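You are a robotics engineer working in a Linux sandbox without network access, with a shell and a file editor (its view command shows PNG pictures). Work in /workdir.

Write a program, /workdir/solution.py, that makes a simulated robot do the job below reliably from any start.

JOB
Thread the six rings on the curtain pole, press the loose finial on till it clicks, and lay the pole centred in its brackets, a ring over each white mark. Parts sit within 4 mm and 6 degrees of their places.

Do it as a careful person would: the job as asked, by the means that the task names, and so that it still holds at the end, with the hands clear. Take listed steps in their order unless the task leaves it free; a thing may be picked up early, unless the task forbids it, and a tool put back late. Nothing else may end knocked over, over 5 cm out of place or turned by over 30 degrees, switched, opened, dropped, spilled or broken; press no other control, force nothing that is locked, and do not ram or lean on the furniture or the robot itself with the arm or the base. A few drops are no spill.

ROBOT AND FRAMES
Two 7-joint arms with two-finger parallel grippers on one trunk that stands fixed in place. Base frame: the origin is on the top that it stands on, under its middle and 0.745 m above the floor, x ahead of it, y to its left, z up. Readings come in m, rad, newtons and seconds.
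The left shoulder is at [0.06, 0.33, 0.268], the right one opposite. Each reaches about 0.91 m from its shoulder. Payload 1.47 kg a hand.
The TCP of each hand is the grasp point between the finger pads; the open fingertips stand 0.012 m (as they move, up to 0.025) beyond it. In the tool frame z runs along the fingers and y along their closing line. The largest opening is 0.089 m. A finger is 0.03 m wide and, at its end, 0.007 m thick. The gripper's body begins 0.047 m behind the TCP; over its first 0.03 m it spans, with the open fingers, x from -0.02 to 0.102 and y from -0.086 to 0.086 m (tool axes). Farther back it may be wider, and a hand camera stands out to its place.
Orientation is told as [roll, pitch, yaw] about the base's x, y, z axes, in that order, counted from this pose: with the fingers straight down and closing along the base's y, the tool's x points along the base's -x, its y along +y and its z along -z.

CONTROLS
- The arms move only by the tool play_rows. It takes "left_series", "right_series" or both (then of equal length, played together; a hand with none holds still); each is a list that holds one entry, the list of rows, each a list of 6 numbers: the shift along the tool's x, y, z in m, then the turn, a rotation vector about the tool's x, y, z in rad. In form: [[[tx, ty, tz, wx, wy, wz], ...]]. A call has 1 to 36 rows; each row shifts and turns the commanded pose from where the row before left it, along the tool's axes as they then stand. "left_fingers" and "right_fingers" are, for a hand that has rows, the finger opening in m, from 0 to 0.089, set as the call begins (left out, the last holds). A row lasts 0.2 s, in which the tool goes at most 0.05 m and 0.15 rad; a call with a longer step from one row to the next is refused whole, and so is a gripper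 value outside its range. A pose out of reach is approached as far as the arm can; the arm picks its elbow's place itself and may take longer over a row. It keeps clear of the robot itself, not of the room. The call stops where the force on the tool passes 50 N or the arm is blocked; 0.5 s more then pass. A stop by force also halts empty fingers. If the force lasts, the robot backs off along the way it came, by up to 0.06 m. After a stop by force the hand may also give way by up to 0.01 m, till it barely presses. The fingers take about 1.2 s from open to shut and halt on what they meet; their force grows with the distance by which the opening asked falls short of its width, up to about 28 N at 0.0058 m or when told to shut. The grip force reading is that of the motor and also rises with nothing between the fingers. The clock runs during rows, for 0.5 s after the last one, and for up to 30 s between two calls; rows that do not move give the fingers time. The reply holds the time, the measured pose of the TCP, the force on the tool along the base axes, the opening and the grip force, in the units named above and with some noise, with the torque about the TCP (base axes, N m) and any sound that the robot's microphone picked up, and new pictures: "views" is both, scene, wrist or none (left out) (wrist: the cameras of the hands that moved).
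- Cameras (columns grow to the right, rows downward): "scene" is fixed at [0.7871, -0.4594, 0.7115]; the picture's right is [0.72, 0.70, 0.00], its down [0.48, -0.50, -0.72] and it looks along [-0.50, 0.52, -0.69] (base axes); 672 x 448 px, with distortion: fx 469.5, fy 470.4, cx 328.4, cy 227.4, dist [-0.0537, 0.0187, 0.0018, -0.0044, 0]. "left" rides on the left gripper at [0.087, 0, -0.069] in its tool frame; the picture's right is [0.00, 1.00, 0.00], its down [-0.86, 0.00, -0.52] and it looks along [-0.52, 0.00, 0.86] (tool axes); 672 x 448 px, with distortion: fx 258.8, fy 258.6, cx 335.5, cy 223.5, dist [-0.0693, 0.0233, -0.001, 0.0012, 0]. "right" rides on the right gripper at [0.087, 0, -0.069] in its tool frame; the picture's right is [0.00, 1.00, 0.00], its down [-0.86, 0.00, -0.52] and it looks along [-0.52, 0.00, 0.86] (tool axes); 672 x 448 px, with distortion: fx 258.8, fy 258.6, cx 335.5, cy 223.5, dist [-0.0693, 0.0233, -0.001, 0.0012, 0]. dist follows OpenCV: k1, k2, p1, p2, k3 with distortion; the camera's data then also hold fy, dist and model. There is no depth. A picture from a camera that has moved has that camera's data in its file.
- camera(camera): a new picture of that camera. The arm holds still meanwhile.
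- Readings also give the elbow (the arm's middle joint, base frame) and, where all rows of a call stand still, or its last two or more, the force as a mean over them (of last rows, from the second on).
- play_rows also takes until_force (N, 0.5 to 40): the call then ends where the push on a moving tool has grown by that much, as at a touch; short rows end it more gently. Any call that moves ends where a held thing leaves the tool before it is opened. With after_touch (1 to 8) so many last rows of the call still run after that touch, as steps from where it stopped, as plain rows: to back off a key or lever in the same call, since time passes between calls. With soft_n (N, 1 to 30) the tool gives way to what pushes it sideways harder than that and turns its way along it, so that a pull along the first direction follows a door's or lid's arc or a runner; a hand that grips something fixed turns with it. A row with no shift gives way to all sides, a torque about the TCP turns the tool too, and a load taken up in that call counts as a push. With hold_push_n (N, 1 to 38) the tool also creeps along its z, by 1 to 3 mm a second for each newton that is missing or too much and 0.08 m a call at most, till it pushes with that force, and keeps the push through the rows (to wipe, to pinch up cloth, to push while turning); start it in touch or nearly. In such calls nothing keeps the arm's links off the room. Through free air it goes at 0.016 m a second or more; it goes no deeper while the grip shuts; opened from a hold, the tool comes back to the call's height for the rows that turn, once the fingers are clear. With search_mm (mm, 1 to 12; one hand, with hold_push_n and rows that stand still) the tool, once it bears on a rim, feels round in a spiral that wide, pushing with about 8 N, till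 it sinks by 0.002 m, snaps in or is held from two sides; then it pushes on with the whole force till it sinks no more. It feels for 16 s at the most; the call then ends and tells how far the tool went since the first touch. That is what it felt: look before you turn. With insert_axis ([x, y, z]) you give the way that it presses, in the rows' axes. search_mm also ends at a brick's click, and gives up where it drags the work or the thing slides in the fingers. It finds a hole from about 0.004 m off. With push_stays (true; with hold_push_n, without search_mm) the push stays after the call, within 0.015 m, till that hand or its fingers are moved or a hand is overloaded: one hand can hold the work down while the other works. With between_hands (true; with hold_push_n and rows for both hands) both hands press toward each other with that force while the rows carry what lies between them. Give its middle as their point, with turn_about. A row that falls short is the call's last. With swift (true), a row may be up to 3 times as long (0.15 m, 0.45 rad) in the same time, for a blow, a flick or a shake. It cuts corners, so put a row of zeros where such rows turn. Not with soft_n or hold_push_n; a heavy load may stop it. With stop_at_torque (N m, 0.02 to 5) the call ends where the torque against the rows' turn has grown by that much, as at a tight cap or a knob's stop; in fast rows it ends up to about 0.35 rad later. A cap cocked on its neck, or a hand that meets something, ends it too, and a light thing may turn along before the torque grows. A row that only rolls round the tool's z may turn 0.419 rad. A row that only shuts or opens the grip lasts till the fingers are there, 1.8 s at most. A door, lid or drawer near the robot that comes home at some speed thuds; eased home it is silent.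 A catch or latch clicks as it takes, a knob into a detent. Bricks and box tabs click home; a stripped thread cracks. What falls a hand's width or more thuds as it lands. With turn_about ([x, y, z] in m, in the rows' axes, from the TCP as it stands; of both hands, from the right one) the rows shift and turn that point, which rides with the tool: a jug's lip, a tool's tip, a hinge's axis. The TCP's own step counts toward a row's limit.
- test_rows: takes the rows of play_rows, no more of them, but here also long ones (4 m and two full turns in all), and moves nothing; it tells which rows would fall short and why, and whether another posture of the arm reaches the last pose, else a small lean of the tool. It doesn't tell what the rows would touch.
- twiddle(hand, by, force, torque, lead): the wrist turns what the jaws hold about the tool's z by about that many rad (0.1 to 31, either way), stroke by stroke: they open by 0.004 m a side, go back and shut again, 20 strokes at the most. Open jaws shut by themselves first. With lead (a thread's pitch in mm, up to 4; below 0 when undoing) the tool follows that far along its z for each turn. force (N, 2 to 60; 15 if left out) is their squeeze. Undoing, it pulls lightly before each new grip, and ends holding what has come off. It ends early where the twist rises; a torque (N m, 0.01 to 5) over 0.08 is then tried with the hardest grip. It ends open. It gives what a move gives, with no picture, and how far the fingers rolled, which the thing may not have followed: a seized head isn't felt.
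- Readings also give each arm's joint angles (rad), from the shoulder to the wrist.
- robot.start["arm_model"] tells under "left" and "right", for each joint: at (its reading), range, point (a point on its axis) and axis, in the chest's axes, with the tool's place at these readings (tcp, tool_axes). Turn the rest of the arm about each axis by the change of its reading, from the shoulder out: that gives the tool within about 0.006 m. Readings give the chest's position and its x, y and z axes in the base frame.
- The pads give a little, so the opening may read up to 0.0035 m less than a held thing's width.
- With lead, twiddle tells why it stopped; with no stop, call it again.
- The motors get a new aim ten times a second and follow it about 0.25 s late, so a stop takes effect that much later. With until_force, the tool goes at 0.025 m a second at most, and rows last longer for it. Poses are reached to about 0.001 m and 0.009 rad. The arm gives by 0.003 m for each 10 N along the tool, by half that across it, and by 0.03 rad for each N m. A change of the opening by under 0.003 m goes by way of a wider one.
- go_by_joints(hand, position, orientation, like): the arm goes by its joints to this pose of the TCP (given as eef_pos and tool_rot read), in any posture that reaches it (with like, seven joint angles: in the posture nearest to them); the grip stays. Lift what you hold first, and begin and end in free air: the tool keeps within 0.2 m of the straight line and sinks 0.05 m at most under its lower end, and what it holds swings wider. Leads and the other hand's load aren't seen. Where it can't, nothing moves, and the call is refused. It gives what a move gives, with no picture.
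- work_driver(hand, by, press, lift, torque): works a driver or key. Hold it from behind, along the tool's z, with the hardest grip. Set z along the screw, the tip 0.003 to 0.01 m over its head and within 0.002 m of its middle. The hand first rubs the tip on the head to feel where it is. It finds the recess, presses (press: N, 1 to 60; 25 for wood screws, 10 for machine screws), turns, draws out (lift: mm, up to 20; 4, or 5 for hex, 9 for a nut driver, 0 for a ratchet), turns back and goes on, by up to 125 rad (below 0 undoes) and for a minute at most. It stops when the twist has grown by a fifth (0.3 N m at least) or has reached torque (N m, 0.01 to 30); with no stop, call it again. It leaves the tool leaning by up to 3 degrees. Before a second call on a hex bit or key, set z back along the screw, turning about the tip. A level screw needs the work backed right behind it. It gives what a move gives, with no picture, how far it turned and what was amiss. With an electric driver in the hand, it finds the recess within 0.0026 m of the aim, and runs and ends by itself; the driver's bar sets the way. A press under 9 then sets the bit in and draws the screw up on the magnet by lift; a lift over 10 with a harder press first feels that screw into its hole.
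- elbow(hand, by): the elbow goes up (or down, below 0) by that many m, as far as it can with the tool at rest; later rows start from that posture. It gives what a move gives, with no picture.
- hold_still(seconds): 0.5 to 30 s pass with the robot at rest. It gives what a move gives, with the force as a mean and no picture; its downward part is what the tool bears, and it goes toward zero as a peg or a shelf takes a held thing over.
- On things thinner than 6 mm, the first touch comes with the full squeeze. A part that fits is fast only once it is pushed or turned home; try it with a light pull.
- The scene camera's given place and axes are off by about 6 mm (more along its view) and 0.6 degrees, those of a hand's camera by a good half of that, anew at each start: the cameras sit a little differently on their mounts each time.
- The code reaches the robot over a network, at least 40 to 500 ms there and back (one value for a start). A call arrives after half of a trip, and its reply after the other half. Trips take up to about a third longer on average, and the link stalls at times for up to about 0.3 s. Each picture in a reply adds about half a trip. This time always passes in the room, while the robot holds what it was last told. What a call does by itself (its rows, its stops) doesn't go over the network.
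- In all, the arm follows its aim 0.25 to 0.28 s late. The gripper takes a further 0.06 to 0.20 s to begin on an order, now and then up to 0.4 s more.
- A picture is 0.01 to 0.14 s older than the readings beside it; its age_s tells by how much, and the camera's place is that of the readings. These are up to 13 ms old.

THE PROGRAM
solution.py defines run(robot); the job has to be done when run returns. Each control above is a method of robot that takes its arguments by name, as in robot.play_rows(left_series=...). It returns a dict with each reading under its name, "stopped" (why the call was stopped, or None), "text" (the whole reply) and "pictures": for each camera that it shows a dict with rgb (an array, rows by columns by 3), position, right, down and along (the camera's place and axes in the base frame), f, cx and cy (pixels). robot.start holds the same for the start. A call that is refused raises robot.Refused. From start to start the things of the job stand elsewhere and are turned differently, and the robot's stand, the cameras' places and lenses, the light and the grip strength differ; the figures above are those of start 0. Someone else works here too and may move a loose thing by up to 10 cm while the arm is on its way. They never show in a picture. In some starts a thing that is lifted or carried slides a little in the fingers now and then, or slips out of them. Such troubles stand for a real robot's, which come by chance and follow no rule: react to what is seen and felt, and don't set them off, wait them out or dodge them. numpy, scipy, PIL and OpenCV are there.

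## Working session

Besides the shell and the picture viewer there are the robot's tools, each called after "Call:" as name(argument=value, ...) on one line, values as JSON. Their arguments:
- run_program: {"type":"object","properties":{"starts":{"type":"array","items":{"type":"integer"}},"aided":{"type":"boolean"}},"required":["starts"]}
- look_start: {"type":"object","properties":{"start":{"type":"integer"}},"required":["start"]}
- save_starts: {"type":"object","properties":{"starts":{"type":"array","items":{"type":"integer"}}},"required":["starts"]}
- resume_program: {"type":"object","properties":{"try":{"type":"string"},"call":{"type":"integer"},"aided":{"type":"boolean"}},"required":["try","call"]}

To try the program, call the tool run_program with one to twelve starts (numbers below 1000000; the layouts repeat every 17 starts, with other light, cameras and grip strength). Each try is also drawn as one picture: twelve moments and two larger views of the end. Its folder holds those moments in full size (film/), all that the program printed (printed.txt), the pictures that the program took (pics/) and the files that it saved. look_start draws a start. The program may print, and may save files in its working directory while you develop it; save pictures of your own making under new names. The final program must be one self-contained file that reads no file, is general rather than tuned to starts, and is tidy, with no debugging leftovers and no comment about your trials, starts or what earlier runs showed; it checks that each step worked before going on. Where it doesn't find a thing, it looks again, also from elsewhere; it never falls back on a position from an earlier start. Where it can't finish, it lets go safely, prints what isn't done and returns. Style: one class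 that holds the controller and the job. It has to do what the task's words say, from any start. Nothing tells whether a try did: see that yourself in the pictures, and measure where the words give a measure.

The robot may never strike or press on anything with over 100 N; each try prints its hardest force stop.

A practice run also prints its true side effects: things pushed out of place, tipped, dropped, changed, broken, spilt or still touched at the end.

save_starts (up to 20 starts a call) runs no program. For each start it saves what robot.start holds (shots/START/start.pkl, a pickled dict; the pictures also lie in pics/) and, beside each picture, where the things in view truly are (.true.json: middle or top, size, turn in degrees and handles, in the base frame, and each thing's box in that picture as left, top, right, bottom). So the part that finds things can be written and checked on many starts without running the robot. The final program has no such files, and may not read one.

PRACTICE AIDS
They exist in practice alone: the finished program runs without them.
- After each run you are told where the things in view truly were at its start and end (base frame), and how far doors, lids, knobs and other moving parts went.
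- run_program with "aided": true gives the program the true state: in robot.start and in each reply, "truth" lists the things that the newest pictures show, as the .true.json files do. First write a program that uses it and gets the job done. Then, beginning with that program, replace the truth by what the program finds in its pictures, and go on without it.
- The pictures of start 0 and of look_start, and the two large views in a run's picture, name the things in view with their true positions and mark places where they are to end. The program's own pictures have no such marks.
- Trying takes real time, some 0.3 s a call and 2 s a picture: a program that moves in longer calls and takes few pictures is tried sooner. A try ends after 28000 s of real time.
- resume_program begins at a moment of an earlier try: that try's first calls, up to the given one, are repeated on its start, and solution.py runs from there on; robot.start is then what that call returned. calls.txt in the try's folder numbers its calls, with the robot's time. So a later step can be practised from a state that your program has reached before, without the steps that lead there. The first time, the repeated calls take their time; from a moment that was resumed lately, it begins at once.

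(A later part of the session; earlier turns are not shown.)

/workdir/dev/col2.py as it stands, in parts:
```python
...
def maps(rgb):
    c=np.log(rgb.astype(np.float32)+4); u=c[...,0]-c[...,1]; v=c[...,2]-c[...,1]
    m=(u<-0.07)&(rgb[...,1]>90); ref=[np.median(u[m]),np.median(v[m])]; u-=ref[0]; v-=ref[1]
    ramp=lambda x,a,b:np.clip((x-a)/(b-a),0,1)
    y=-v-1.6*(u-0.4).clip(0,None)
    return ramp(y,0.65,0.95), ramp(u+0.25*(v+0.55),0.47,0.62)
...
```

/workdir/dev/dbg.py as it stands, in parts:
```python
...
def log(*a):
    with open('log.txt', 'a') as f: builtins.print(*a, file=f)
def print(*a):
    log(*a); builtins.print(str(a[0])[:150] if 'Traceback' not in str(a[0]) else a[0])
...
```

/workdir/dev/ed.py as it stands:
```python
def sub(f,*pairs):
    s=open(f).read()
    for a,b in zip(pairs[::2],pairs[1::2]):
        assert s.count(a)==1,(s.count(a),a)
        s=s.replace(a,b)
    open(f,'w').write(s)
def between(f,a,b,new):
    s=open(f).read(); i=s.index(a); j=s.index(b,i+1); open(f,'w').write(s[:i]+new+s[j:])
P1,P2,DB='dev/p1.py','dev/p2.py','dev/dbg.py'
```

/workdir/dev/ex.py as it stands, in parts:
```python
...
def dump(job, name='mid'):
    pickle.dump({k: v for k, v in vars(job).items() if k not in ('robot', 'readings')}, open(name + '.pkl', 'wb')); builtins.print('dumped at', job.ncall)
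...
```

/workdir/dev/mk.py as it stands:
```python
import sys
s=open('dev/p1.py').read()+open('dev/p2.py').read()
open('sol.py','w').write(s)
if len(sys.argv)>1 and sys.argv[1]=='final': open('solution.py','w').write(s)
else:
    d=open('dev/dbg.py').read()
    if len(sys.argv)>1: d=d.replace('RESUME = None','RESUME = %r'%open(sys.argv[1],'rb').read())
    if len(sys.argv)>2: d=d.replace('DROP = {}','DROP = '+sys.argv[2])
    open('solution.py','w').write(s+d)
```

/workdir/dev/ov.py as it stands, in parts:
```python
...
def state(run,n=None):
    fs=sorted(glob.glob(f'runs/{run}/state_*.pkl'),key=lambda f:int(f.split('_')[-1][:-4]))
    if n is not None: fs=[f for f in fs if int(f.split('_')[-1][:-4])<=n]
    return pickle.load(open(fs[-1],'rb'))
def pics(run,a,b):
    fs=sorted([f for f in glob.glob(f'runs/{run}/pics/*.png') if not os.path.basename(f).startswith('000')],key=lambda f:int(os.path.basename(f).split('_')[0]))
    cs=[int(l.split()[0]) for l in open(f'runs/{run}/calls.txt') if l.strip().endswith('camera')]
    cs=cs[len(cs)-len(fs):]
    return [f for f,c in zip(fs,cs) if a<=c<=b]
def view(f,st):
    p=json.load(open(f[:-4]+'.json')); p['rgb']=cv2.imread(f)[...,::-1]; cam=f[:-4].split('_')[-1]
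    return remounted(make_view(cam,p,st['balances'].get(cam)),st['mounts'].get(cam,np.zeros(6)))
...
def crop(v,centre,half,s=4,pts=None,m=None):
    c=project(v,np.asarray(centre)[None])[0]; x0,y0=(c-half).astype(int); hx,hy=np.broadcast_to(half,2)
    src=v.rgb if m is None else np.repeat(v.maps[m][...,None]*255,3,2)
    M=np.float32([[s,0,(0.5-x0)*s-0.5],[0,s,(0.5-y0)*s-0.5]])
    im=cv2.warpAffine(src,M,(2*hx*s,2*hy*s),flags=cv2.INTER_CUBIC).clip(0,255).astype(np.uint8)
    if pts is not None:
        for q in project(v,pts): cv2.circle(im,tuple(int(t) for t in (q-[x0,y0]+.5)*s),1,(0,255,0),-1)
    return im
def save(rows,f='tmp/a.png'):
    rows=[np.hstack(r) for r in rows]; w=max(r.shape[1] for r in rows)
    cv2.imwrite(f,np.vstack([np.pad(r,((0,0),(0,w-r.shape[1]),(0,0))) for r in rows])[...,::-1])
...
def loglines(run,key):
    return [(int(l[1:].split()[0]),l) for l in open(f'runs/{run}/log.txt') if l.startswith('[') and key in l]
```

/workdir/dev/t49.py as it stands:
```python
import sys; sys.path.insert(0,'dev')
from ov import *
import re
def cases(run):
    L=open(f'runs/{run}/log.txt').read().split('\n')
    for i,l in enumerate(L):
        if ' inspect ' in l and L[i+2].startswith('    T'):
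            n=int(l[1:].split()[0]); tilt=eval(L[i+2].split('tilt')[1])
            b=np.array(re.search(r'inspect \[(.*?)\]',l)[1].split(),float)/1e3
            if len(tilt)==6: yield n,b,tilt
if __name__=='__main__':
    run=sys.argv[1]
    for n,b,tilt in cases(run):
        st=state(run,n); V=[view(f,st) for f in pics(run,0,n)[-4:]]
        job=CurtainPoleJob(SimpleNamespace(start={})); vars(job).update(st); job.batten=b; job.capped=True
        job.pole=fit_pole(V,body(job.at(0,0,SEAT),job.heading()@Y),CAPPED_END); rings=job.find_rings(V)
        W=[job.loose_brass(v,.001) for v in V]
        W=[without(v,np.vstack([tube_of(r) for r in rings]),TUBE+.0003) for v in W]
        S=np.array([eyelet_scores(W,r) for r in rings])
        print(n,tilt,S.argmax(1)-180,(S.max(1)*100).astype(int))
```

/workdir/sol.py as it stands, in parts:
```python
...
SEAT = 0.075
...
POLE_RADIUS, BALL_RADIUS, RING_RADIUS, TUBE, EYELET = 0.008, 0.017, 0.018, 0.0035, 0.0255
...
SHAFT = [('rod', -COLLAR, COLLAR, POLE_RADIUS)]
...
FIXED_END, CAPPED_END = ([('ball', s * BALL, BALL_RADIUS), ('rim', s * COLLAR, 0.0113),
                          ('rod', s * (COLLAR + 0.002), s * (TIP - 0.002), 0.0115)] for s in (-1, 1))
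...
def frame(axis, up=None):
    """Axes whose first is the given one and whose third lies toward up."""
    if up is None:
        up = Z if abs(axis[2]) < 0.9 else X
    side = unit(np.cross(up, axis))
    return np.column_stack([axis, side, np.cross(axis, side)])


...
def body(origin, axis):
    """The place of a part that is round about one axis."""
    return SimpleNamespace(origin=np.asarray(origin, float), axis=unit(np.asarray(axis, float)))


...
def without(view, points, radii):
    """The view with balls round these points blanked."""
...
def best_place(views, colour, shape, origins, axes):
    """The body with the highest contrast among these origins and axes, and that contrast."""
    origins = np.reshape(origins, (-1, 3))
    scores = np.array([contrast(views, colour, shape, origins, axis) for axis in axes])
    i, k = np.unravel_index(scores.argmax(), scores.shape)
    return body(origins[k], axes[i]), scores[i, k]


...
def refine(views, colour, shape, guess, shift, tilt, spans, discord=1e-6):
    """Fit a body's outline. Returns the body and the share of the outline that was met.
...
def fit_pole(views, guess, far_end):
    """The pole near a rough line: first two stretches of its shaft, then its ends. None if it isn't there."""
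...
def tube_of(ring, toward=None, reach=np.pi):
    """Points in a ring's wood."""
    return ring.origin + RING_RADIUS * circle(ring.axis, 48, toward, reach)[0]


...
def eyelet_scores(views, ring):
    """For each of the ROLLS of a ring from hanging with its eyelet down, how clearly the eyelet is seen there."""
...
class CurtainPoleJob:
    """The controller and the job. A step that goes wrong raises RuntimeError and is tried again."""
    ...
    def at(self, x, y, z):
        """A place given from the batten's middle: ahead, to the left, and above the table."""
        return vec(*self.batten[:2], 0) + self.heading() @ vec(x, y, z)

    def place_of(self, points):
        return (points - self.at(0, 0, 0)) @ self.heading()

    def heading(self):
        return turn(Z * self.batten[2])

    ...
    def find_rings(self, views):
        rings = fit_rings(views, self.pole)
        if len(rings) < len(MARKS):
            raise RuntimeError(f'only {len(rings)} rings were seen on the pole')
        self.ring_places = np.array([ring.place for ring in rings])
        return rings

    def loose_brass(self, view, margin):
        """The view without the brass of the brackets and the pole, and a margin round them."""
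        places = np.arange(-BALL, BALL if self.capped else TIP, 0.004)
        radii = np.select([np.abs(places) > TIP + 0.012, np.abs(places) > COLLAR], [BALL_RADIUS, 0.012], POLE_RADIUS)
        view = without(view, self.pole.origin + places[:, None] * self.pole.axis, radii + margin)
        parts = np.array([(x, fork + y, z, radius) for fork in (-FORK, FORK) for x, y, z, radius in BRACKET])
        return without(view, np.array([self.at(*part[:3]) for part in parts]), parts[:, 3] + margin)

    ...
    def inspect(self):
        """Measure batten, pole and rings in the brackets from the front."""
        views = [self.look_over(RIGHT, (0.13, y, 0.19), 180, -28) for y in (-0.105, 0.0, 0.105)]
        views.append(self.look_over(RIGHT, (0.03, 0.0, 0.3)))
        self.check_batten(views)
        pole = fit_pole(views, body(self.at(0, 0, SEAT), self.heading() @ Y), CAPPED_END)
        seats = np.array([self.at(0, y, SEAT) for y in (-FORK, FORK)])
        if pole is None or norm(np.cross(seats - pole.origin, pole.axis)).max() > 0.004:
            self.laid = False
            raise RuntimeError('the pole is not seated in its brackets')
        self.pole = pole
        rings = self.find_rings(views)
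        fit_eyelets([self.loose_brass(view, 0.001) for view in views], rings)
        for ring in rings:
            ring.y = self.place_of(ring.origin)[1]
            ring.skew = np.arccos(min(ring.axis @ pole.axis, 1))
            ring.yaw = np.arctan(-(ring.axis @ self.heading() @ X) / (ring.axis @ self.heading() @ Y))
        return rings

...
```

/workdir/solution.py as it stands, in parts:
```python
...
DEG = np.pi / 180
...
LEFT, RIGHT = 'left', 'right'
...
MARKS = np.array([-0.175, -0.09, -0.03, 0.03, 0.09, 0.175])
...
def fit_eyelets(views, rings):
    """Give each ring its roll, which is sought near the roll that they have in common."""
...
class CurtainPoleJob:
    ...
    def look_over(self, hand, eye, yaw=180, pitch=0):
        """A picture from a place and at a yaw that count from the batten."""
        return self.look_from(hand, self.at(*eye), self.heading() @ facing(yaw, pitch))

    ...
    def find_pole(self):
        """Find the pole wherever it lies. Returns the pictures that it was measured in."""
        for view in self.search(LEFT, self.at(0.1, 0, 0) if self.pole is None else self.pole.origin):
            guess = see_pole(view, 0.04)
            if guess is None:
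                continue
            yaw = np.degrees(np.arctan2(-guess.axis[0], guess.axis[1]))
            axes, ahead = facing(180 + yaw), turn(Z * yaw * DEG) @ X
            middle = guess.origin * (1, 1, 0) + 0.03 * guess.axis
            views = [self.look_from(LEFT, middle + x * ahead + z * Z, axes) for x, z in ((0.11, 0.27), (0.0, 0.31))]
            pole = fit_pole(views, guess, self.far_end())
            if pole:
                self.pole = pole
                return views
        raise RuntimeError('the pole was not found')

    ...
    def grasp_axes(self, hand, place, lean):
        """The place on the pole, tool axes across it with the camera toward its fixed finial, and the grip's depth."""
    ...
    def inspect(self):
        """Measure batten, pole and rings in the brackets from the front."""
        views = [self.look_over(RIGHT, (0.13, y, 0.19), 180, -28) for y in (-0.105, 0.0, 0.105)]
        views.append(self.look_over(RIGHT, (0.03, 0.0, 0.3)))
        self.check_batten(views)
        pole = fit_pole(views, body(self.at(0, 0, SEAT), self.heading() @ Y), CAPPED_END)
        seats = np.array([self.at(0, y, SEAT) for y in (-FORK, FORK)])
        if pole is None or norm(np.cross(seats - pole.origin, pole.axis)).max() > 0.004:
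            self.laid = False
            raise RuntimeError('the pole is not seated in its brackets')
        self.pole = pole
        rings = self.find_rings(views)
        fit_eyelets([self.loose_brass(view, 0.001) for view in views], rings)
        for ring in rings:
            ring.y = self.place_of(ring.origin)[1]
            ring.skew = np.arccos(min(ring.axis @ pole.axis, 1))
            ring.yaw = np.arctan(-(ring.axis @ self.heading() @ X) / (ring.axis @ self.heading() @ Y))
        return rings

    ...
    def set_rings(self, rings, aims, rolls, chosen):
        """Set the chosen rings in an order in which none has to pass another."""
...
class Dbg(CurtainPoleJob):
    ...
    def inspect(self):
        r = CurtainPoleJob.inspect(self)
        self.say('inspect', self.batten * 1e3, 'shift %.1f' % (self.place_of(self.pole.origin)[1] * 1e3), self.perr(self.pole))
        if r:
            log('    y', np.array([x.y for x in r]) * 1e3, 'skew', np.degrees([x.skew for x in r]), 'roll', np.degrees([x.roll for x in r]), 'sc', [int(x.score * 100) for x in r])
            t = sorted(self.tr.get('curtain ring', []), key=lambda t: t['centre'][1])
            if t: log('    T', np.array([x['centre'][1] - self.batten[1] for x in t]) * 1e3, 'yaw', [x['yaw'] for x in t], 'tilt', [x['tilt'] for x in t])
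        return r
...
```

View /workdir/tmp/a.png

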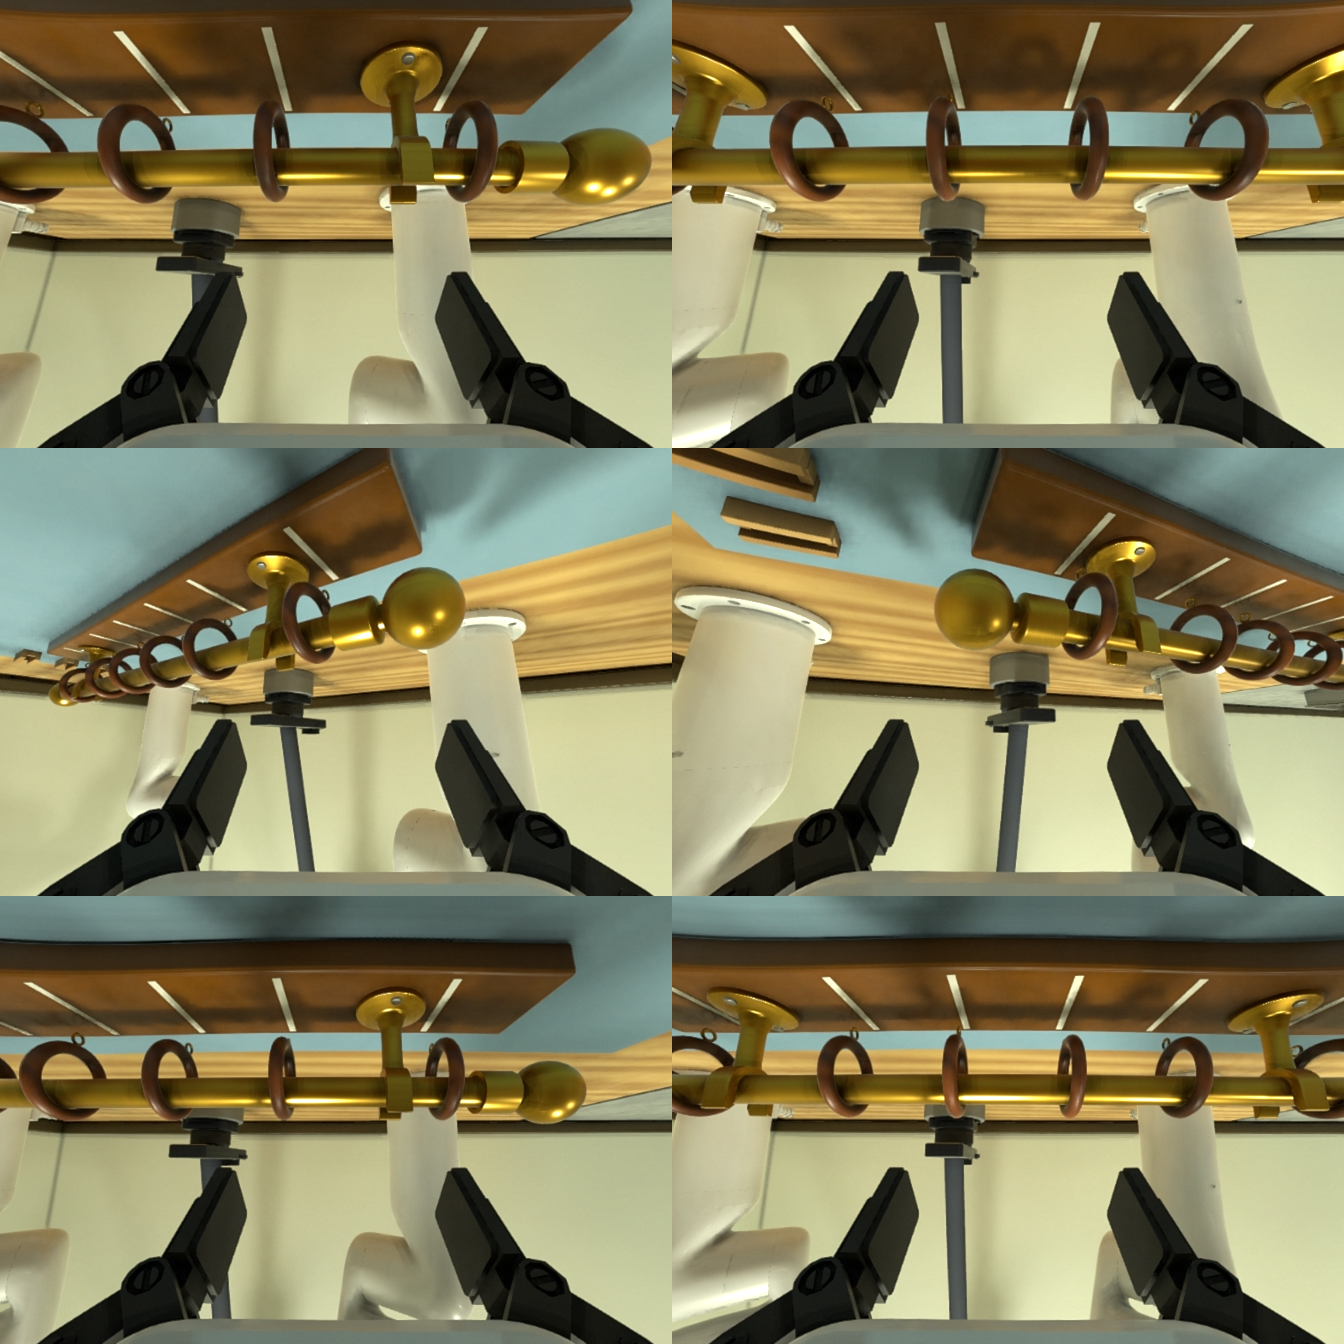

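```bash
cd /workdir && cat > dev/t50.py <<'E'
import sys; sys.path.insert(0,'dev')
from ov import *
run='048_start119'; st=state(run,446); V=[view(f,st) for f in pics(run,0,446)[-4:]]
N=[view(f,st) for f in sorted(glob.glob('runs/049_start119/pics/*_right.png'))[-9:]]
job=CurtainPoleJob(SimpleNamespace(start={})); vars(job).update(st)
job.pole=fit_pole(V,body(job.at(0,0,SEAT),job.heading()@Y),CAPPED_END); rings=job.find_rings(V)
W=[job.loose_brass(v,.001) for v in V+N]
W=[without(v,np.vstack([tube_of(r) for r in rings]),TUBE+.0003) for v in W]
for i,w in enumerate(W):
    S=np.array([eyelet_scores([w],r) for r in rings]); print(i,S.argmax(1)-180,(S.max(1)*100).astype(int))
for ids in ((9,10,11),(0,1,2,3,9,10,11),(5,6,7)):
    S=np.array([eyelet_scores([W[i] for i in ids],r) for r in rings]); print(ids,S.argmax(1)-180,(S.max(1)*100).astype(int))
rows=[]
for i in (9,10,11):
    for m in (None,'wire'):
        rows.append([np.clip(crop(N[i-4] if m is None else W[i],r.origin-.022*Z,np.array([22,18]),5,m=m)*(1.5 if m is None else 1),0,255).astype(np.uint8) for r in rings])
save(rows)
E
python3 dev/t50.py
```

```text
0 [  -7  -79    1    0    0 -180] [ 2  0  9 26 31  0]
1 [ -71 -117  -95  -35   -3   -1] [ 1  0  0  2 13 15]
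2 [-180   20 -111  -11  -66   -8] [ 0 15 13  5  1  5]
3 [-121 -152  -38 -180 -180  171] [5 6 1 0 0 3]
4 [ 30 117 -71 154 179 -36] [ 3  1  4 20 12 26]
5 [ -16   -6   26    1 -180 -180] [ 1  0  9 64  0  0]
6 [-180   20  -34    6    0 -180] [ 0 33  0 18 44  0]
7 [-180 -180   27    2    1    2] [ 0  0 25 40 17 23]
8 [-180   20   -8    0   -1   -3] [ 0  7 16 29 38 17]
9 [-180 -180   25    1   -6    3] [ 0  0 24 21 33 15]
10 [ 133   20 -150   -9    1    2] [ 1 14 10 29 35 56]
11 [  29 -148 -148    1   26 -180] [ 0 12 10 42  0  0]
12 [-146  131  125    1   -8    3] [13 11 16  6  4 12]
(9, 10, 11) [133  20  26   1   0   2] [ 1 14 27 77 61 71]
(0, 1, 2, 3, 9, 10, 11) [-121   20   26    0    0    2] [  5  30  27 100 103  84]
(5, 6, 7) [-16  20  26   1   0   2] [  1  33  34 108  60  23]
```

View /workdir/tmp/a.png

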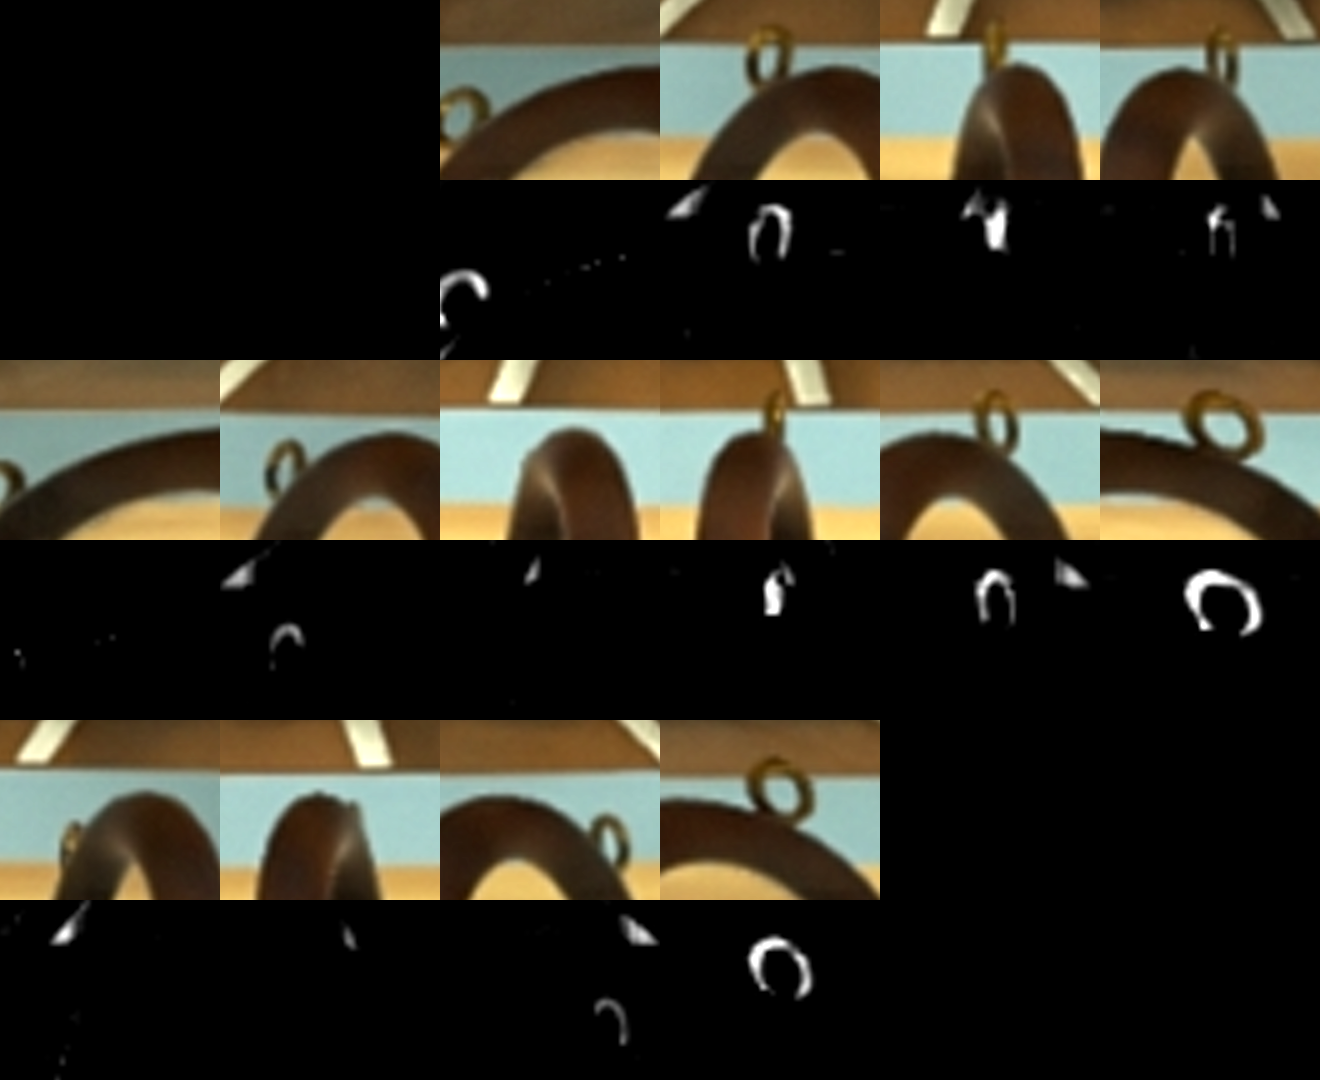

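```bash
cd /workdir && grep -n -B3 -A3 "not seated" runs/048_start121/log.txt | cut -c1-200; cat > dev/t51.py <<'E'
import sys; sys.path.insert(0,'dev')
from ov import *
run='048_start121'
L=open(f'runs/{run}/log.txt').read().split('\n'); i=[k for k,l in enumerate(L) if 'not seated' in l][0]
n=int(L[i-1][1:].split()[0]); st=state(run,n-1); V=[view(f,st) for f in pics(run,0,n)[-4:]]
job=CurtainPoleJob(SimpleNamespace(start={})); vars(job).update(st)
guess=body(job.at(0,0,SEAT),job.heading()@Y); views=V; far_end=CAPPED_END
side = frame(guess.axis)[:, 1]
stretches = []
for at in (-0.11, 0.11):
    origins = [(guess.origin + at * guess.axis + x * side) * (1, 1, 0) + z * Z for x in np.arange(-0.051, 0.052, 0.003) for z in np.arange(0.014, 0.11, 0.003)]
    b,s=best_place(views, 'brass', [('rod', -0.05, 0.05, POLE_RADIUS)], origins, [guess.axis]); print(job.place_of(b.origin)*1e3,s); stretches.append(b)
line = body((stretches[0].origin + stretches[1].origin) / 2, stretches[1].origin - stretches[0].origin)
line, s = refine(views, 'brass', SHAFT, line, (1e-5, 0.005, 0.005), 0.05, (8, 4, 2)); print(job.place_of(line.origin)*1e3,line.axis*57,s)
origins = line.origin + np.arange(-0.1, 0.1, 0.002)[:, None] * line.axis
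pole, score = best_place(views, 'brass', FIXED_END + far_end, origins, [line.axis]); print(job.place_of(pole.origin)*1e3,score)
pole, support = refine(views, 'brass', SHAFT + FIXED_END + far_end, pole, 0.003, 0.02, (4, 2, 2)); print(job.place_of(pole.origin)*1e3,support)
save([[V[0].rgb.astype(np.uint8),(V[0].maps['brass'][...,None].repeat(3,2)*255).astype(np.uint8)],[V[3].rgb.astype(np.uint8),(V[3].maps['brass'][...,None].repeat(3,2)*255).astype(np.uint8)]])
E
python3 dev/t51.py
```

```text
63-[416 617s]     shut right 7.3
64-[430 637s]     shut right 7.2
65-[447 657s]   batten [ 0.  -0.2  0. ] 0.78
66:Setback: the pole is not seated in its brackets.
67-[462 678s] pole [ 0.5  1.7 74.3] err [ 0.4  0.7 -0.7] tilt 90.0/90 yaw 90.1/180.0
68-[470 691s] round ('left', np.float64(-0.0009999999999999037), 0)
69-[471 692s]     shut left 15.2
[ -39. -110.   41.] 0.62605836050851
[-42. 110.  38.] 0.6269228799002511
[-22.7   0.5  55.4] [ 0.2 57.   0.2] 0.6080808080808081
[-22.7 -15.5  55.4] 0.15370743384029015
[-22.4 -13.1  55.7] 0.4424083769633508
```

View /workdir/tmp/a.png

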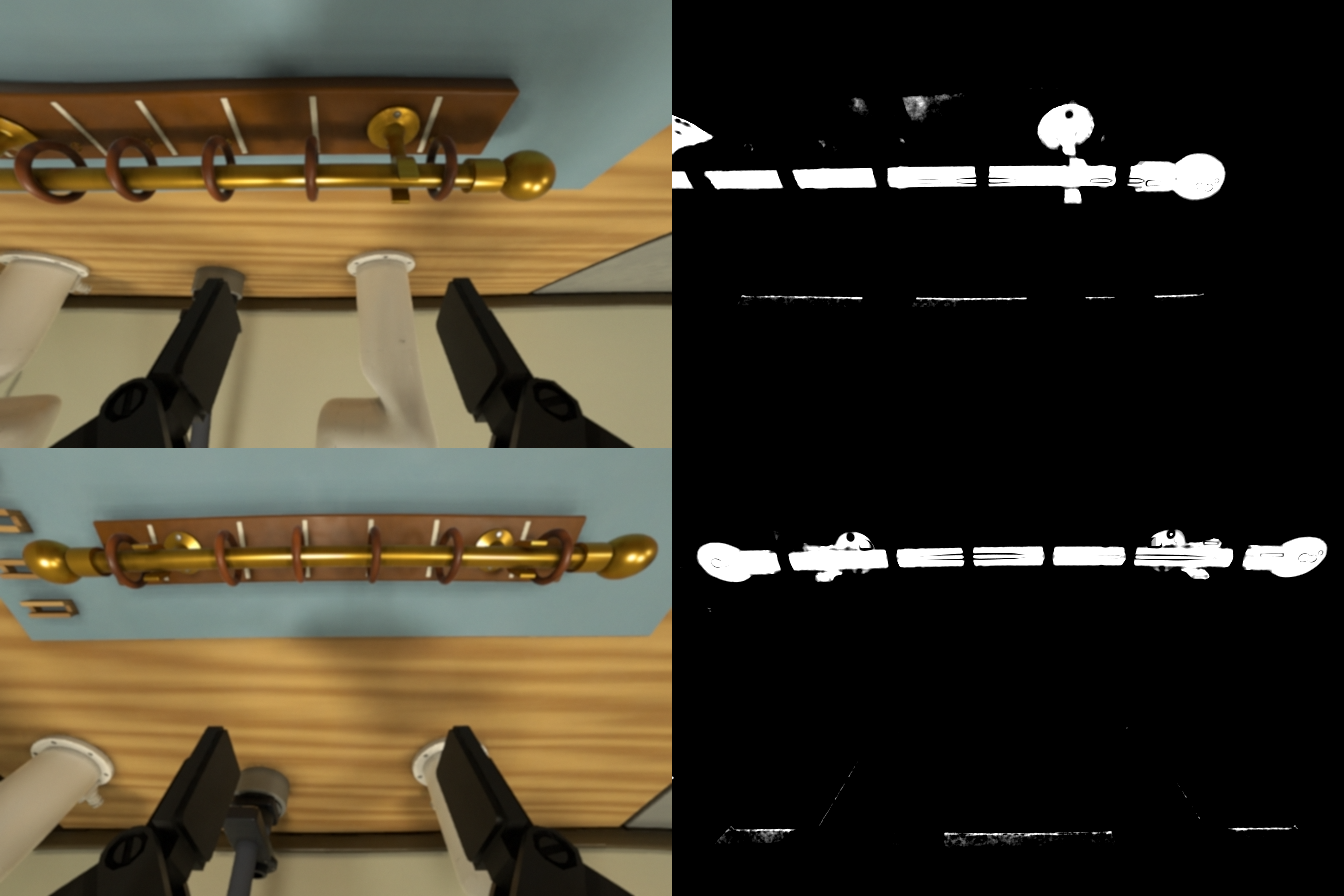

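```bash
cd /workdir
python3 - <<'E'
import sys; sys.path.insert(0,'dev')
from ed import *
sub(P2,"""        views = [self.look_over(RIGHT, (0.13, y, 0.19), 180, -28) for y in (-0.105, 0.0, 0.105)]
""","""        views = [self.look_over(RIGHT, (0.13, y, 0.19), 180, -28) for y in (-0.105, 0.0, 0.105)]
        views += [self.look_over(RIGHT, (0.13, y, 0.11), 180, -50) for y in (0.075, 0.0, -0.075)]
""",
"""            raise RuntimeError('the pole is not seated in its brackets')
        self.pole = pole
        rings = self.find_rings(views)
        fit_eyelets([self.loose_brass(view, 0.001) for view in views], rings)
""","""            raise RuntimeError('the pole is not seated in its brackets')
        self.pole = pole
        rings = self.find_rings(views)
        fit_eyelets([self.loose_brass(view, 0.001) for view in views], rings)
        self.pole = body(self.at(0, self.place_of(pole.origin)[1], SEAT), self.heading() @ Y)
""",
"""        self.pole = pole
        spot, axes, depth = self.grasp_axes(hand, place, lean)
""","""        if not self.laid:
            self.pole = pole
            spot, axes, depth = self.grasp_axes(hand, place, lean)
""")
E
python3 dev/mk.py; cat >> solution.py <<'E'
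_run = run
def run(robot):
    job = Dbg(robot)
    try:
        job.run()
        rng = np.random.default_rng(int(job.readings['clock']))
        for spread in (12, 35):
            rings = job.inspect()
            job.set_rings(rings, MARKS, rng.uniform(-spread, spread, 6) * DEG, range(6))
        job.inspect()
    except Exception: print(traceback.format_exc(limit=-4))
E
```

```text
(no output)
```

Call:
run_program(starts=[119,124,121,116,51,111,71,118], aided=true)

```text
start 119: the program ran to its end; ended at 1005 s after 700 calls; force stops 0; side effects: none; picture: runs/050_start119/film.png
truly, at the start (base frame, m): curtain pole middle [0.431, -0.109, 0.037], turned 180.0 degrees; curtain ring middle [0.45, 0.24, 0.034], turned 0.0 degrees; curtain ring middle [0.408, 0.24, 0.034], turned 0.0 degrees; curtain ring middle [0.366, 0.24, 0.034], turned 0.0 degrees; curtain ring middle [0.324, 0.24, 0.034], turned 0.0 degrees; curtain ring middle [0.282, 0.24, 0.034], turned 0.0 degrees; curtain ring middle [0.24, 0.24, 0.034], turned 0.0 degrees; loose finial middle [0.21, -0.149, 0.037], turned 146.0 degrees; blue work board middle [0.345, -0.09, 0.018], turned 90.0 degrees; curtain batten middle [0.295, -0.09, 0.049], turned 90.0 degrees
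truly, at the end (base frame, m): curtain pole middle [0.295, -0.107, 0.075], turned -180.0 degrees; curtain ring middle [0.294, -0.264, 0.064], turned -89.0 degrees; curtain ring middle [0.298, -0.179, 0.064], turned -89.0 degrees; curtain ring middle [0.294, -0.12, 0.064], turned -89.0 degrees; curtain ring middle [0.298, -0.059, 0.064], turned -90.0 degrees; curtain ring middle [0.298, 0.0, 0.064], turned -89.0 degrees; curtain ring middle [0.295, 0.085, 0.064], turned -89.0 degrees; loose finial middle [0.295, 0.132, 0.075], turned -180.0 degrees; curtain batten middle [0.295, -0.09, 0.049], turned 90.0 degrees; blue work board middle [0.345, -0.09, 0.018], turned 90.0 degrees
Setback: the finial is no longer where it was.
Done: the pole lies centred in its brackets, with a ring over each mark.

start 124: the program ran to its end; ended at 1066 s after 694 calls; force stops 0; side effects: none; picture: runs/050_start124/film.png
truly, at the start (base frame, m): curtain pole middle [0.531, -0.159, 0.037], turned 180.0 degrees; curtain ring middle [0.55, 0.19, 0.034], turned 0.0 degrees; curtain ring middle [0.508, 0.19, 0.034], turned 0.0 degrees; curtain ring middle [0.466, 0.19, 0.034], turned 0.0 degrees; curtain ring middle [0.424, 0.19, 0.034], turned 0.0 degrees; curtain ring middle [0.382, 0.19, 0.034], turned 0.0 degrees; curtain ring middle [0.34, 0.19, 0.034], turned 0.0 degrees; loose finial middle [0.534, -0.444, 0.037], turned -83.0 degrees; blue work board middle [0.445, -0.14, 0.018], turned 90.0 degrees; curtain batten middle [0.395, -0.14, 0.049], turned 90.0 degrees
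truly, at the end (base frame, m): curtain pole middle [0.395, -0.159, 0.075], turned 180.0 degrees; curtain ring middle [0.392, -0.314, 0.064], turned -92.0 degrees; curtain ring middle [0.393, -0.229, 0.064], turned -92.0 degrees; curtain ring middle [0.394, -0.171, 0.064], turned -91.0 degrees; curtain ring middle [0.397, -0.111, 0.064], turned -90.0 degrees; curtain ring middle [0.396, -0.05, 0.064], turned -91.0 degrees; curtain ring middle [0.399, 0.035, 0.064], turned -90.0 degrees; loose finial middle [0.397, 0.08, 0.075], turned 0.0 degrees; curtain batten middle [0.395, -0.14, 0.049], turned 90.0 degrees; blue work board middle [0.445, -0.14, 0.018], turned 90.0 degrees
Setback: the right hand lost what it held.
Done: the pole lies centred in its brackets, with a ring over each mark.

start 121: the program ran to its end; ended at 943 s after 656 calls; force stops 0; side effects: none; picture: runs/050_start121/film.png
truly, at the start (base frame, m): curtain pole middle [0.531, -0.159, 0.037], turned 180.0 degrees; curtain ring middle [0.55, 0.19, 0.034], turned 0.0 degrees; curtain ring middle [0.508, 0.19, 0.034], turned 0.0 degrees; curtain ring middle [0.466, 0.19, 0.034], turned 0.0 degrees; curtain ring middle [0.424, 0.19, 0.034], turned 0.0 degrees; curtain ring middle [0.382, 0.19, 0.034], turned 0.0 degrees; curtain ring middle [0.34, 0.19, 0.034], turned 0.0 degrees; loose finial middle [0.351, -0.498, 0.037], turned 25.0 degrees; curtain batten middle [0.395, -0.14, 0.049], turned 90.0 degrees; blue work board middle [0.445, -0.14, 0.018], turned 90.0 degrees
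truly, at the end (base frame, m): curtain pole middle [0.396, -0.159, 0.075], turned 180.0 degrees; curtain ring middle [0.396, -0.314, 0.064], turned -91.0 degrees; curtain ring middle [0.392, -0.23, 0.064], turned -89.0 degrees; curtain ring middle [0.398, -0.17, 0.064], turned -90.0 degrees; curtain ring middle [0.399, -0.11, 0.064], turned -90.0 degrees; curtain ring middle [0.396, -0.049, 0.064], turned -89.0 degrees; curtain ring middle [0.399, 0.035, 0.064], turned -90.0 degrees; loose finial middle [0.396, 0.08, 0.075], turned 0.0 degrees; curtain batten middle [0.395, -0.14, 0.049], turned 90.0 degrees; blue work board middle [0.445, -0.14, 0.018], turned 90.0 degrees
Done: the pole lies centred in its brackets, with a ring over each mark.

start 116: the program ran to its end; ended at 1254 s after 728 calls; force stops 0; side effects: none; picture: runs/050_start116/film.png
truly, at the start (base frame, m): curtain pole middle [0.431, -0.159, 0.037], turned 180.0 degrees; curtain ring middle [0.45, 0.19, 0.034], turned 0.0 degrees; curtain ring middle [0.408, 0.19, 0.034], turned 0.0 degrees; curtain ring middle [0.366, 0.19, 0.034], turned 0.0 degrees; curtain ring middle [0.324, 0.19, 0.034], turned 0.0 degrees; curtain ring middle [0.282, 0.19, 0.034], turned 0.0 degrees; curtain ring middle [0.24, 0.19, 0.034], turned 0.0 degrees; loose finial middle [0.408, -0.508, 0.037], turned -84.0 degrees; curtain batten middle [0.295, -0.14, 0.049], turned 90.0 degrees; blue work board middle [0.345, -0.14, 0.018], turned 90.0 degrees
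truly, at the end (base frame, m): curtain pole middle [0.297, -0.159, 0.075], turned 180.0 degrees; curtain ring middle [0.297, -0.316, 0.064], turned -90.0 degrees; curtain ring middle [0.297, -0.23, 0.065], turned -91.0 degrees; curtain ring middle [0.298, -0.171, 0.064], turned -91.0 degrees; curtain ring middle [0.298, -0.111, 0.064], turned -90.0 degrees; curtain ring middle [0.296, -0.051, 0.064], turned -91.0 degrees; curtain ring middle [0.3, 0.035, 0.064], turned -90.0 degrees; loose finial middle [0.297, 0.08, 0.075], turned 180.0 degrees; curtain batten middle [0.296, -0.14, 0.049], turned 90.0 degrees; blue work board middle [0.345, -0.14, 0.018], turned 90.0 degrees
Setback: the right hand lost what it held.
Done: the pole lies centred in its brackets, with a ring over each mark.

start 51: the program ran to its end; ended at 1218 s after 726 calls; force stops 0; side effects: none; picture: runs/050_start51/film.png
truly, at the start (base frame, m): curtain pole middle [0.431, -0.109, 0.037], turned 180.0 degrees; curtain ring middle [0.45, 0.24, 0.034], turned 0.0 degrees; curtain ring middle [0.408, 0.24, 0.034], turned 0.0 degrees; curtain ring middle [0.366, 0.24, 0.034], turned 0.0 degrees; curtain ring middle [0.324, 0.24, 0.034], turned 0.0 degrees; curtain ring middle [0.282, 0.24, 0.034], turned 0.0 degrees; curtain ring middle [0.24, 0.24, 0.034], turned 0.0 degrees; loose finial middle [0.21, -0.149, 0.037], turned 146.0 degrees; blue work board middle [0.345, -0.09, 0.018], turned 90.0 degrees; curtain batten middle [0.295, -0.09, 0.049], turned 90.0 degrees
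truly, at the end (base frame, m): curtain pole middle [0.296, -0.108, 0.075], turned -180.0 degrees; curtain ring middle [0.299, -0.265, 0.064], turned -90.0 degrees; curtain ring middle [0.297, -0.179, 0.064], turned -91.0 degrees; curtain ring middle [0.298, -0.12, 0.064], turned -90.0 degrees; curtain ring middle [0.294, -0.06, 0.064], turned -91.0 degrees; curtain ring middle [0.297, 0.0, 0.064], turned -90.0 degrees; curtain ring middle [0.296, 0.084, 0.064], turned -89.0 degrees; loose finial middle [0.295, 0.13, 0.075], turned 0.0 degrees; curtain batten middle [0.296, -0.09, 0.049], turned 90.0 degrees; blue work board middle [0.345, -0.09, 0.018], turned 90.0 degrees
Done: the pole lies centred in its brackets, with a ring over each mark.

start 111: the program ran to its end; ended at 1211 s after 891 calls; force stops 0; side effects: none; picture: runs/050_start111/film.png
truly, at the start (base frame, m): curtain pole middle [0.481, -0.209, 0.037], turned 180.0 degrees; curtain ring middle [0.5, 0.14, 0.034], turned 0.0 degrees; curtain ring middle [0.458, 0.14, 0.034], turned 0.0 degrees; curtain ring middle [0.416, 0.14, 0.034], turned 0.0 degrees; curtain ring middle [0.374, 0.14, 0.034], turned 0.0 degrees; curtain ring middle [0.332, 0.14, 0.034], turned 0.0 degrees; curtain ring middle [0.29, 0.14, 0.034], turned 0.0 degrees; loose finial middle [0.451, -0.478, 0.037], turned 176.0 degrees; curtain batten middle [0.345, -0.19, 0.049], turned 90.0 degrees; blue work board middle [0.395, -0.19, 0.018], turned 90.0 degrees
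truly, at the end (base frame, m): curtain pole middle [0.345, -0.209, 0.075], turned -180.0 degrees; curtain ring middle [0.35, -0.364, 0.066], turned -89.0 degrees; curtain ring middle [0.344, -0.281, 0.064], turned -88.0 degrees; curtain ring middle [0.348, -0.221, 0.064], turned -89.0 degrees; curtain ring middle [0.348, -0.161, 0.064], turned -89.0 degrees; curtain ring middle [0.347, -0.101, 0.064], turned -90.0 degrees; curtain ring middle [0.346, -0.015, 0.064], turned -90.0 degrees; loose finial middle [0.345, 0.03, 0.075], turned -180.0 degrees; curtain batten middle [0.346, -0.19, 0.049], turned 90.0 degrees; blue work board middle [0.395, -0.19, 0.018], turned 90.0 degrees
Setback: the right hand lost what it held.
Setback: the right hand lost what it held.
Done: the pole lies centred in its brackets, with a ring over each mark.

start 71: the program ran to its end; ended at 989 s after 671 calls; force stops 0; side effects: none; picture: runs/050_start71/film.png
truly, at the start (base frame, m): curtain pole middle [0.481, -0.159, 0.037], turned 180.0 degrees; curtain ring middle [0.5, 0.19, 0.034], turned 0.0 degrees; curtain ring middle [0.458, 0.19, 0.034], turned 0.0 degrees; curtain ring middle [0.416, 0.19, 0.034], turned 0.0 degrees; curtain ring middle [0.374, 0.19, 0.034], turned 0.0 degrees; curtain ring middle [0.332, 0.19, 0.034], turned 0.0 degrees; curtain ring middle [0.29, 0.19, 0.034], turned 0.0 degrees; loose finial middle [0.284, -0.431, 0.037], turned -26.0 degrees; curtain batten middle [0.345, -0.14, 0.049], turned 90.0 degrees; blue work board middle [0.395, -0.14, 0.018], turned 90.0 degrees
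truly, at the end (base frame, m): curtain pole middle [0.346, -0.158, 0.075], turned 180.0 degrees; curtain ring middle [0.347, -0.315, 0.064], turned -89.0 degrees; curtain ring middle [0.347, -0.23, 0.064], turned -90.0 degrees; curtain ring middle [0.347, -0.169, 0.064], turned -91.0 degrees; curtain ring middle [0.348, -0.11, 0.064], turned -91.0 degrees; curtain ring middle [0.348, -0.05, 0.064], turned -90.0 degrees; curtain ring middle [0.345, 0.036, 0.064], turned -91.0 degrees; loose finial middle [0.346, 0.081, 0.075], turned 0.0 degrees; curtain batten middle [0.346, -0.14, 0.049], turned 90.0 degrees; blue work board middle [0.395, -0.14, 0.018], turned 90.0 degrees
Done: the pole lies centred in its brackets, with a ring over each mark.

start 118: the program ran to its end; ended at 1417 s after 789 calls; force stops 0; side effects: none; picture: runs/050_start118/film.png
truly, at the start (base frame, m): curtain pole middle [0.531, -0.059, 0.037], turned 180.0 degrees; curtain ring middle [0.55, 0.29, 0.034], turned 0.0 degrees; curtain ring middle [0.508, 0.29, 0.034], turned 0.0 degrees; curtain ring middle [0.466, 0.29, 0.034], turned 0.0 degrees; curtain ring middle [0.424, 0.29, 0.034], turned 0.0 degrees; curtain ring middle [0.382, 0.29, 0.034], turned 0.0 degrees; curtain ring middle [0.34, 0.29, 0.034], turned 0.0 degrees; loose finial middle [0.481, -0.382, 0.037], turned 139.0 degrees; curtain batten middle [0.395, -0.04, 0.049], turned 90.0 degrees; blue work board middle [0.445, -0.04, 0.018], turned 90.0 degrees
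truly, at the end (base frame, m): curtain pole middle [0.396, -0.059, 0.075], turned 180.0 degrees; curtain ring middle [0.398, -0.214, 0.064], turned -91.0 degrees; curtain ring middle [0.394, -0.13, 0.064], turned -90.0 degrees; curtain ring middle [0.396, -0.072, 0.064], turned -90.0 degrees; curtain ring middle [0.393, -0.009, 0.064], turned -90.0 degrees; curtain ring middle [0.398, 0.05, 0.064], turned -90.0 degrees; curtain ring middle [0.396, 0.135, 0.064], turned -91.0 degrees; loose finial middle [0.396, 0.18, 0.075], turned 0.0 degrees; curtain batten middle [0.395, -0.04, 0.049], turned 90.0 degrees; blue work board middle [0.445, -0.04, 0.018], turned 90.0 degrees
Setback: the right hand lost what it held.
Setback: the right hand lost what it held.
Setback: the right hand lost what it held.
Done: the pole lies centred in its brackets, with a ring over each mark.
```

```bash
cd /workdir && nproc && free -g | head -2; grep -c Setback runs/050_*/log.txt; cat > dev/t52.py <<'E'
import sys; sys.path.insert(0,'dev')
from ov import *
from t49 import cases
from multiprocessing import Pool
def one(a):
    run,n,b,tilt=a
    st=state(run,n); fs=pics(run,0,n)[-7:]; V=[view(f,st) for f in fs]
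    job=CurtainPoleJob(SimpleNamespace(start={})); vars(job).update(st); job.batten=b; job.capped=True
    job.pole=fit_pole(V,body(job.at(0,0,SEAT),job.heading()@Y),CAPPED_END); rings=job.find_rings(V)
    return dict(run=run,n=n,tilt=tilt,fs=fs,st=dict(vars(job),robot=None),rings=rings)
if __name__=='__main__':
    A=[(r[5:],*c) for r in sorted(glob.glob('runs/050_*')) for c in cases(r[5:])]
    with Pool(4) as p: D=p.map(one,A)
    pickle.dump(D,open('tmp/eyelets.pkl','wb')); print(len(D))
E
python3 dev/mk.py; time python3 dev/t52.py; for r in runs/050_*; do echo $r; grep "^    [yT]" $r/log.txt | sed 's/.*roll//;s/sc.*//;s/.*tilt//' | paste - - | tail -n +4; done
```

```text
2
               total        used        free      shared  buff/cache   available
Mem:               3           0           3           0           0           3
runs/050_start111/log.txt:2
runs/050_start116/log.txt:1
runs/050_start118/log.txt:3
runs/050_start119/log.txt:1
runs/050_start121/log.txt:0
runs/050_start124/log.txt:1
runs/050_start51/log.txt:0
runs/050_start71/log.txt:0
70
runs/050_start111
 [ 5. -2. -4. -6. -4.  0.] 	 [0, 3, 5, 8, 0, 4]
 [ 3. -2. -4. -6. -2. -2.] 	 [0, 3, 5, 8, 0, 4]
 [ -1.   2. -13.  -3.   2. -10.] 	 [6, 0, 14, 4, 0, 14]
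 [-4.  2.  0. -3.  2. -6.] 	 [7, 0, 0, 4, 0, 7]
 [-3.  2.  1. -3.  2.  3.] 	 [7, 0, 0, 4, 0, 1]
 [-3.  2.  2. -2.  2.  3.] 	 [7, 0, 0, 4, 0, 1]
 [-22.   2.   3. -19.   1.   4.] 	 [26, 0, 1, 20, 2, 0]
 [-52. -28. -26. -28.   3.   6.] 	 [56, 30, 29, 30, 1, 6]
runs/050_start116
 [5. 7. 4. 2. 3. 3.] 	 [2, 6, 3, 0, 0, 0]
 [5. 6. 4. 0. 3. 2.] 	 [1, 5, 3, 1, 3, 0]
 [ 1.  0. -2.  0.  0.  3.] 	 [2, 2, 2, 2, 2, 0]
 [ 2.  1. -1.  0.  0.  3.] 	 [2, 2, 2, 2, 2, 0]
 [ 3.  1.  8.  1. -3.  1.] 	 [1, 1, 6, 1, 5, 1]
 [  4. -29.   6.   6.  -4. -29.] 	 [0, 32, 4, 5, 6, 30]
runs/050_start118
 [11.  2.  1.  3.  2.  4.] 	 [7, 1, 0, 1, 0, 0]
 [9. 1. 2. 2. 2. 3.] 	 [6, 0, 0, 1, 2, 2]
 [4. 2. 0. 2. 3. 4.] 	 [0, 0, 1, 0, 0, 0]
 [3. 2. 0. 2. 3. 5.] 	 [0, 0, 1, 0, 0, 0]
 [2. 1. 1. 1. 2. 1.] 	 [0, 0, 0, 0, 0, 0]
 [-28. -22.   1. -22. -21.   3.] 	 [30, 30, 0, 22, 24, 0]
runs/050_start119
 [10.  1.  1.  2.  1. -4.] 	 [6, 0, 0, 0, 0, 8]
 [2. 1. 1. 2. 1. 2.] 	 [0, 0, 0, 0, 0, 0]
 [4. 1. 0. 1. 1. 3.] 	 [0, 0, 0, 0, 0, 0]
 [  4.   2.   1. -11.   3.   0.] 	 [0, 0, 0, 12, 0, 2]
 [-25. -27.  -1. -23. -24.  13.] 	 [17, 28, 2, 24, 27, 10]
runs/050_start121
 [2. 4. 2. 2. 2. 1.] 	 [0, 2, 0, 0, 0, 0]
 [0. 1. 2. 2. 2. 2.] 	 [0, 0, 0, 0, 0, 0]
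 [1. 1. 1. 2. 2. 1.] 	 [0, 0, 0, 0, 0, 0]
 [  5.   2. -10.   2.   2.   0.] 	 [1, 0, 10, 0, 0, 2]
 [  2. -29. -30. -29. -29. -23.] 	 [0, 29, 30, 30, 30, 26]
runs/050_start124
 [6. 2. 2. 2. 2. 0.] 	 [3, 1, 0, 1, 1, 1]
 [ 3.  2.  1.  2. -1.  1.] 	 [0, 0, 0, 0, 4, 0]
 [ 3.  2.  1.  1. -1.  2.] 	 [0, 0, 0, 0, 4, 0]
 [ 4.  4. -1. -4.  2.  3.] 	 [0, 1, 2, 6, 0, 0]
 [  3.  32.  -2.   3.  13. -30.] 	 [19, 30, 3, 2, 11, 30]
runs/050_start51
 [4. 4. 7. 6. 5. 2.] 	 [0, 2, 6, 5, 0, 0]
 [ 4.  1.  1.  1. -2. -5.] 	 [0, 0, 0, 0, 5, 8]
 [ 4.  1.  1.  1. -3. -5.] 	 [0, 0, 0, 0, 7, 8]
 [ 2.  1.  1.  1. -5. -7.] 	 [0, 0, 0, 0, 7, 8]
 [  3.   2.  -3.   1. -26.  -2.] 	 [1, 0, 4, 0, 30, 4]
 [-26.   3. -27. -26.   2. -27.] 	 [30, 2, 30, 30, 1, 30]
runs/050_start71
 [10.  0. -1. -1. -1.  3.] 	 [6, 1, 3, 3, 2, 1]
 [4. 2. 1. 2. 3. 3.] 	 [0, 0, 0, 1, 1, 0]
 [3. 2. 2. 2. 3. 3.] 	 [0, 0, 0, 1, 1, 0]
 [14.  5.  0.  2.  2. -1.] 	 [10, 3, 0, 0, 0, 5]
 [  3.  10.   4.   3. -15.   3.] 	 [0, 8, 4, 1, 19, 0]
real	1m8.035s
user	2m11.448s
sys	0m3.026s
```

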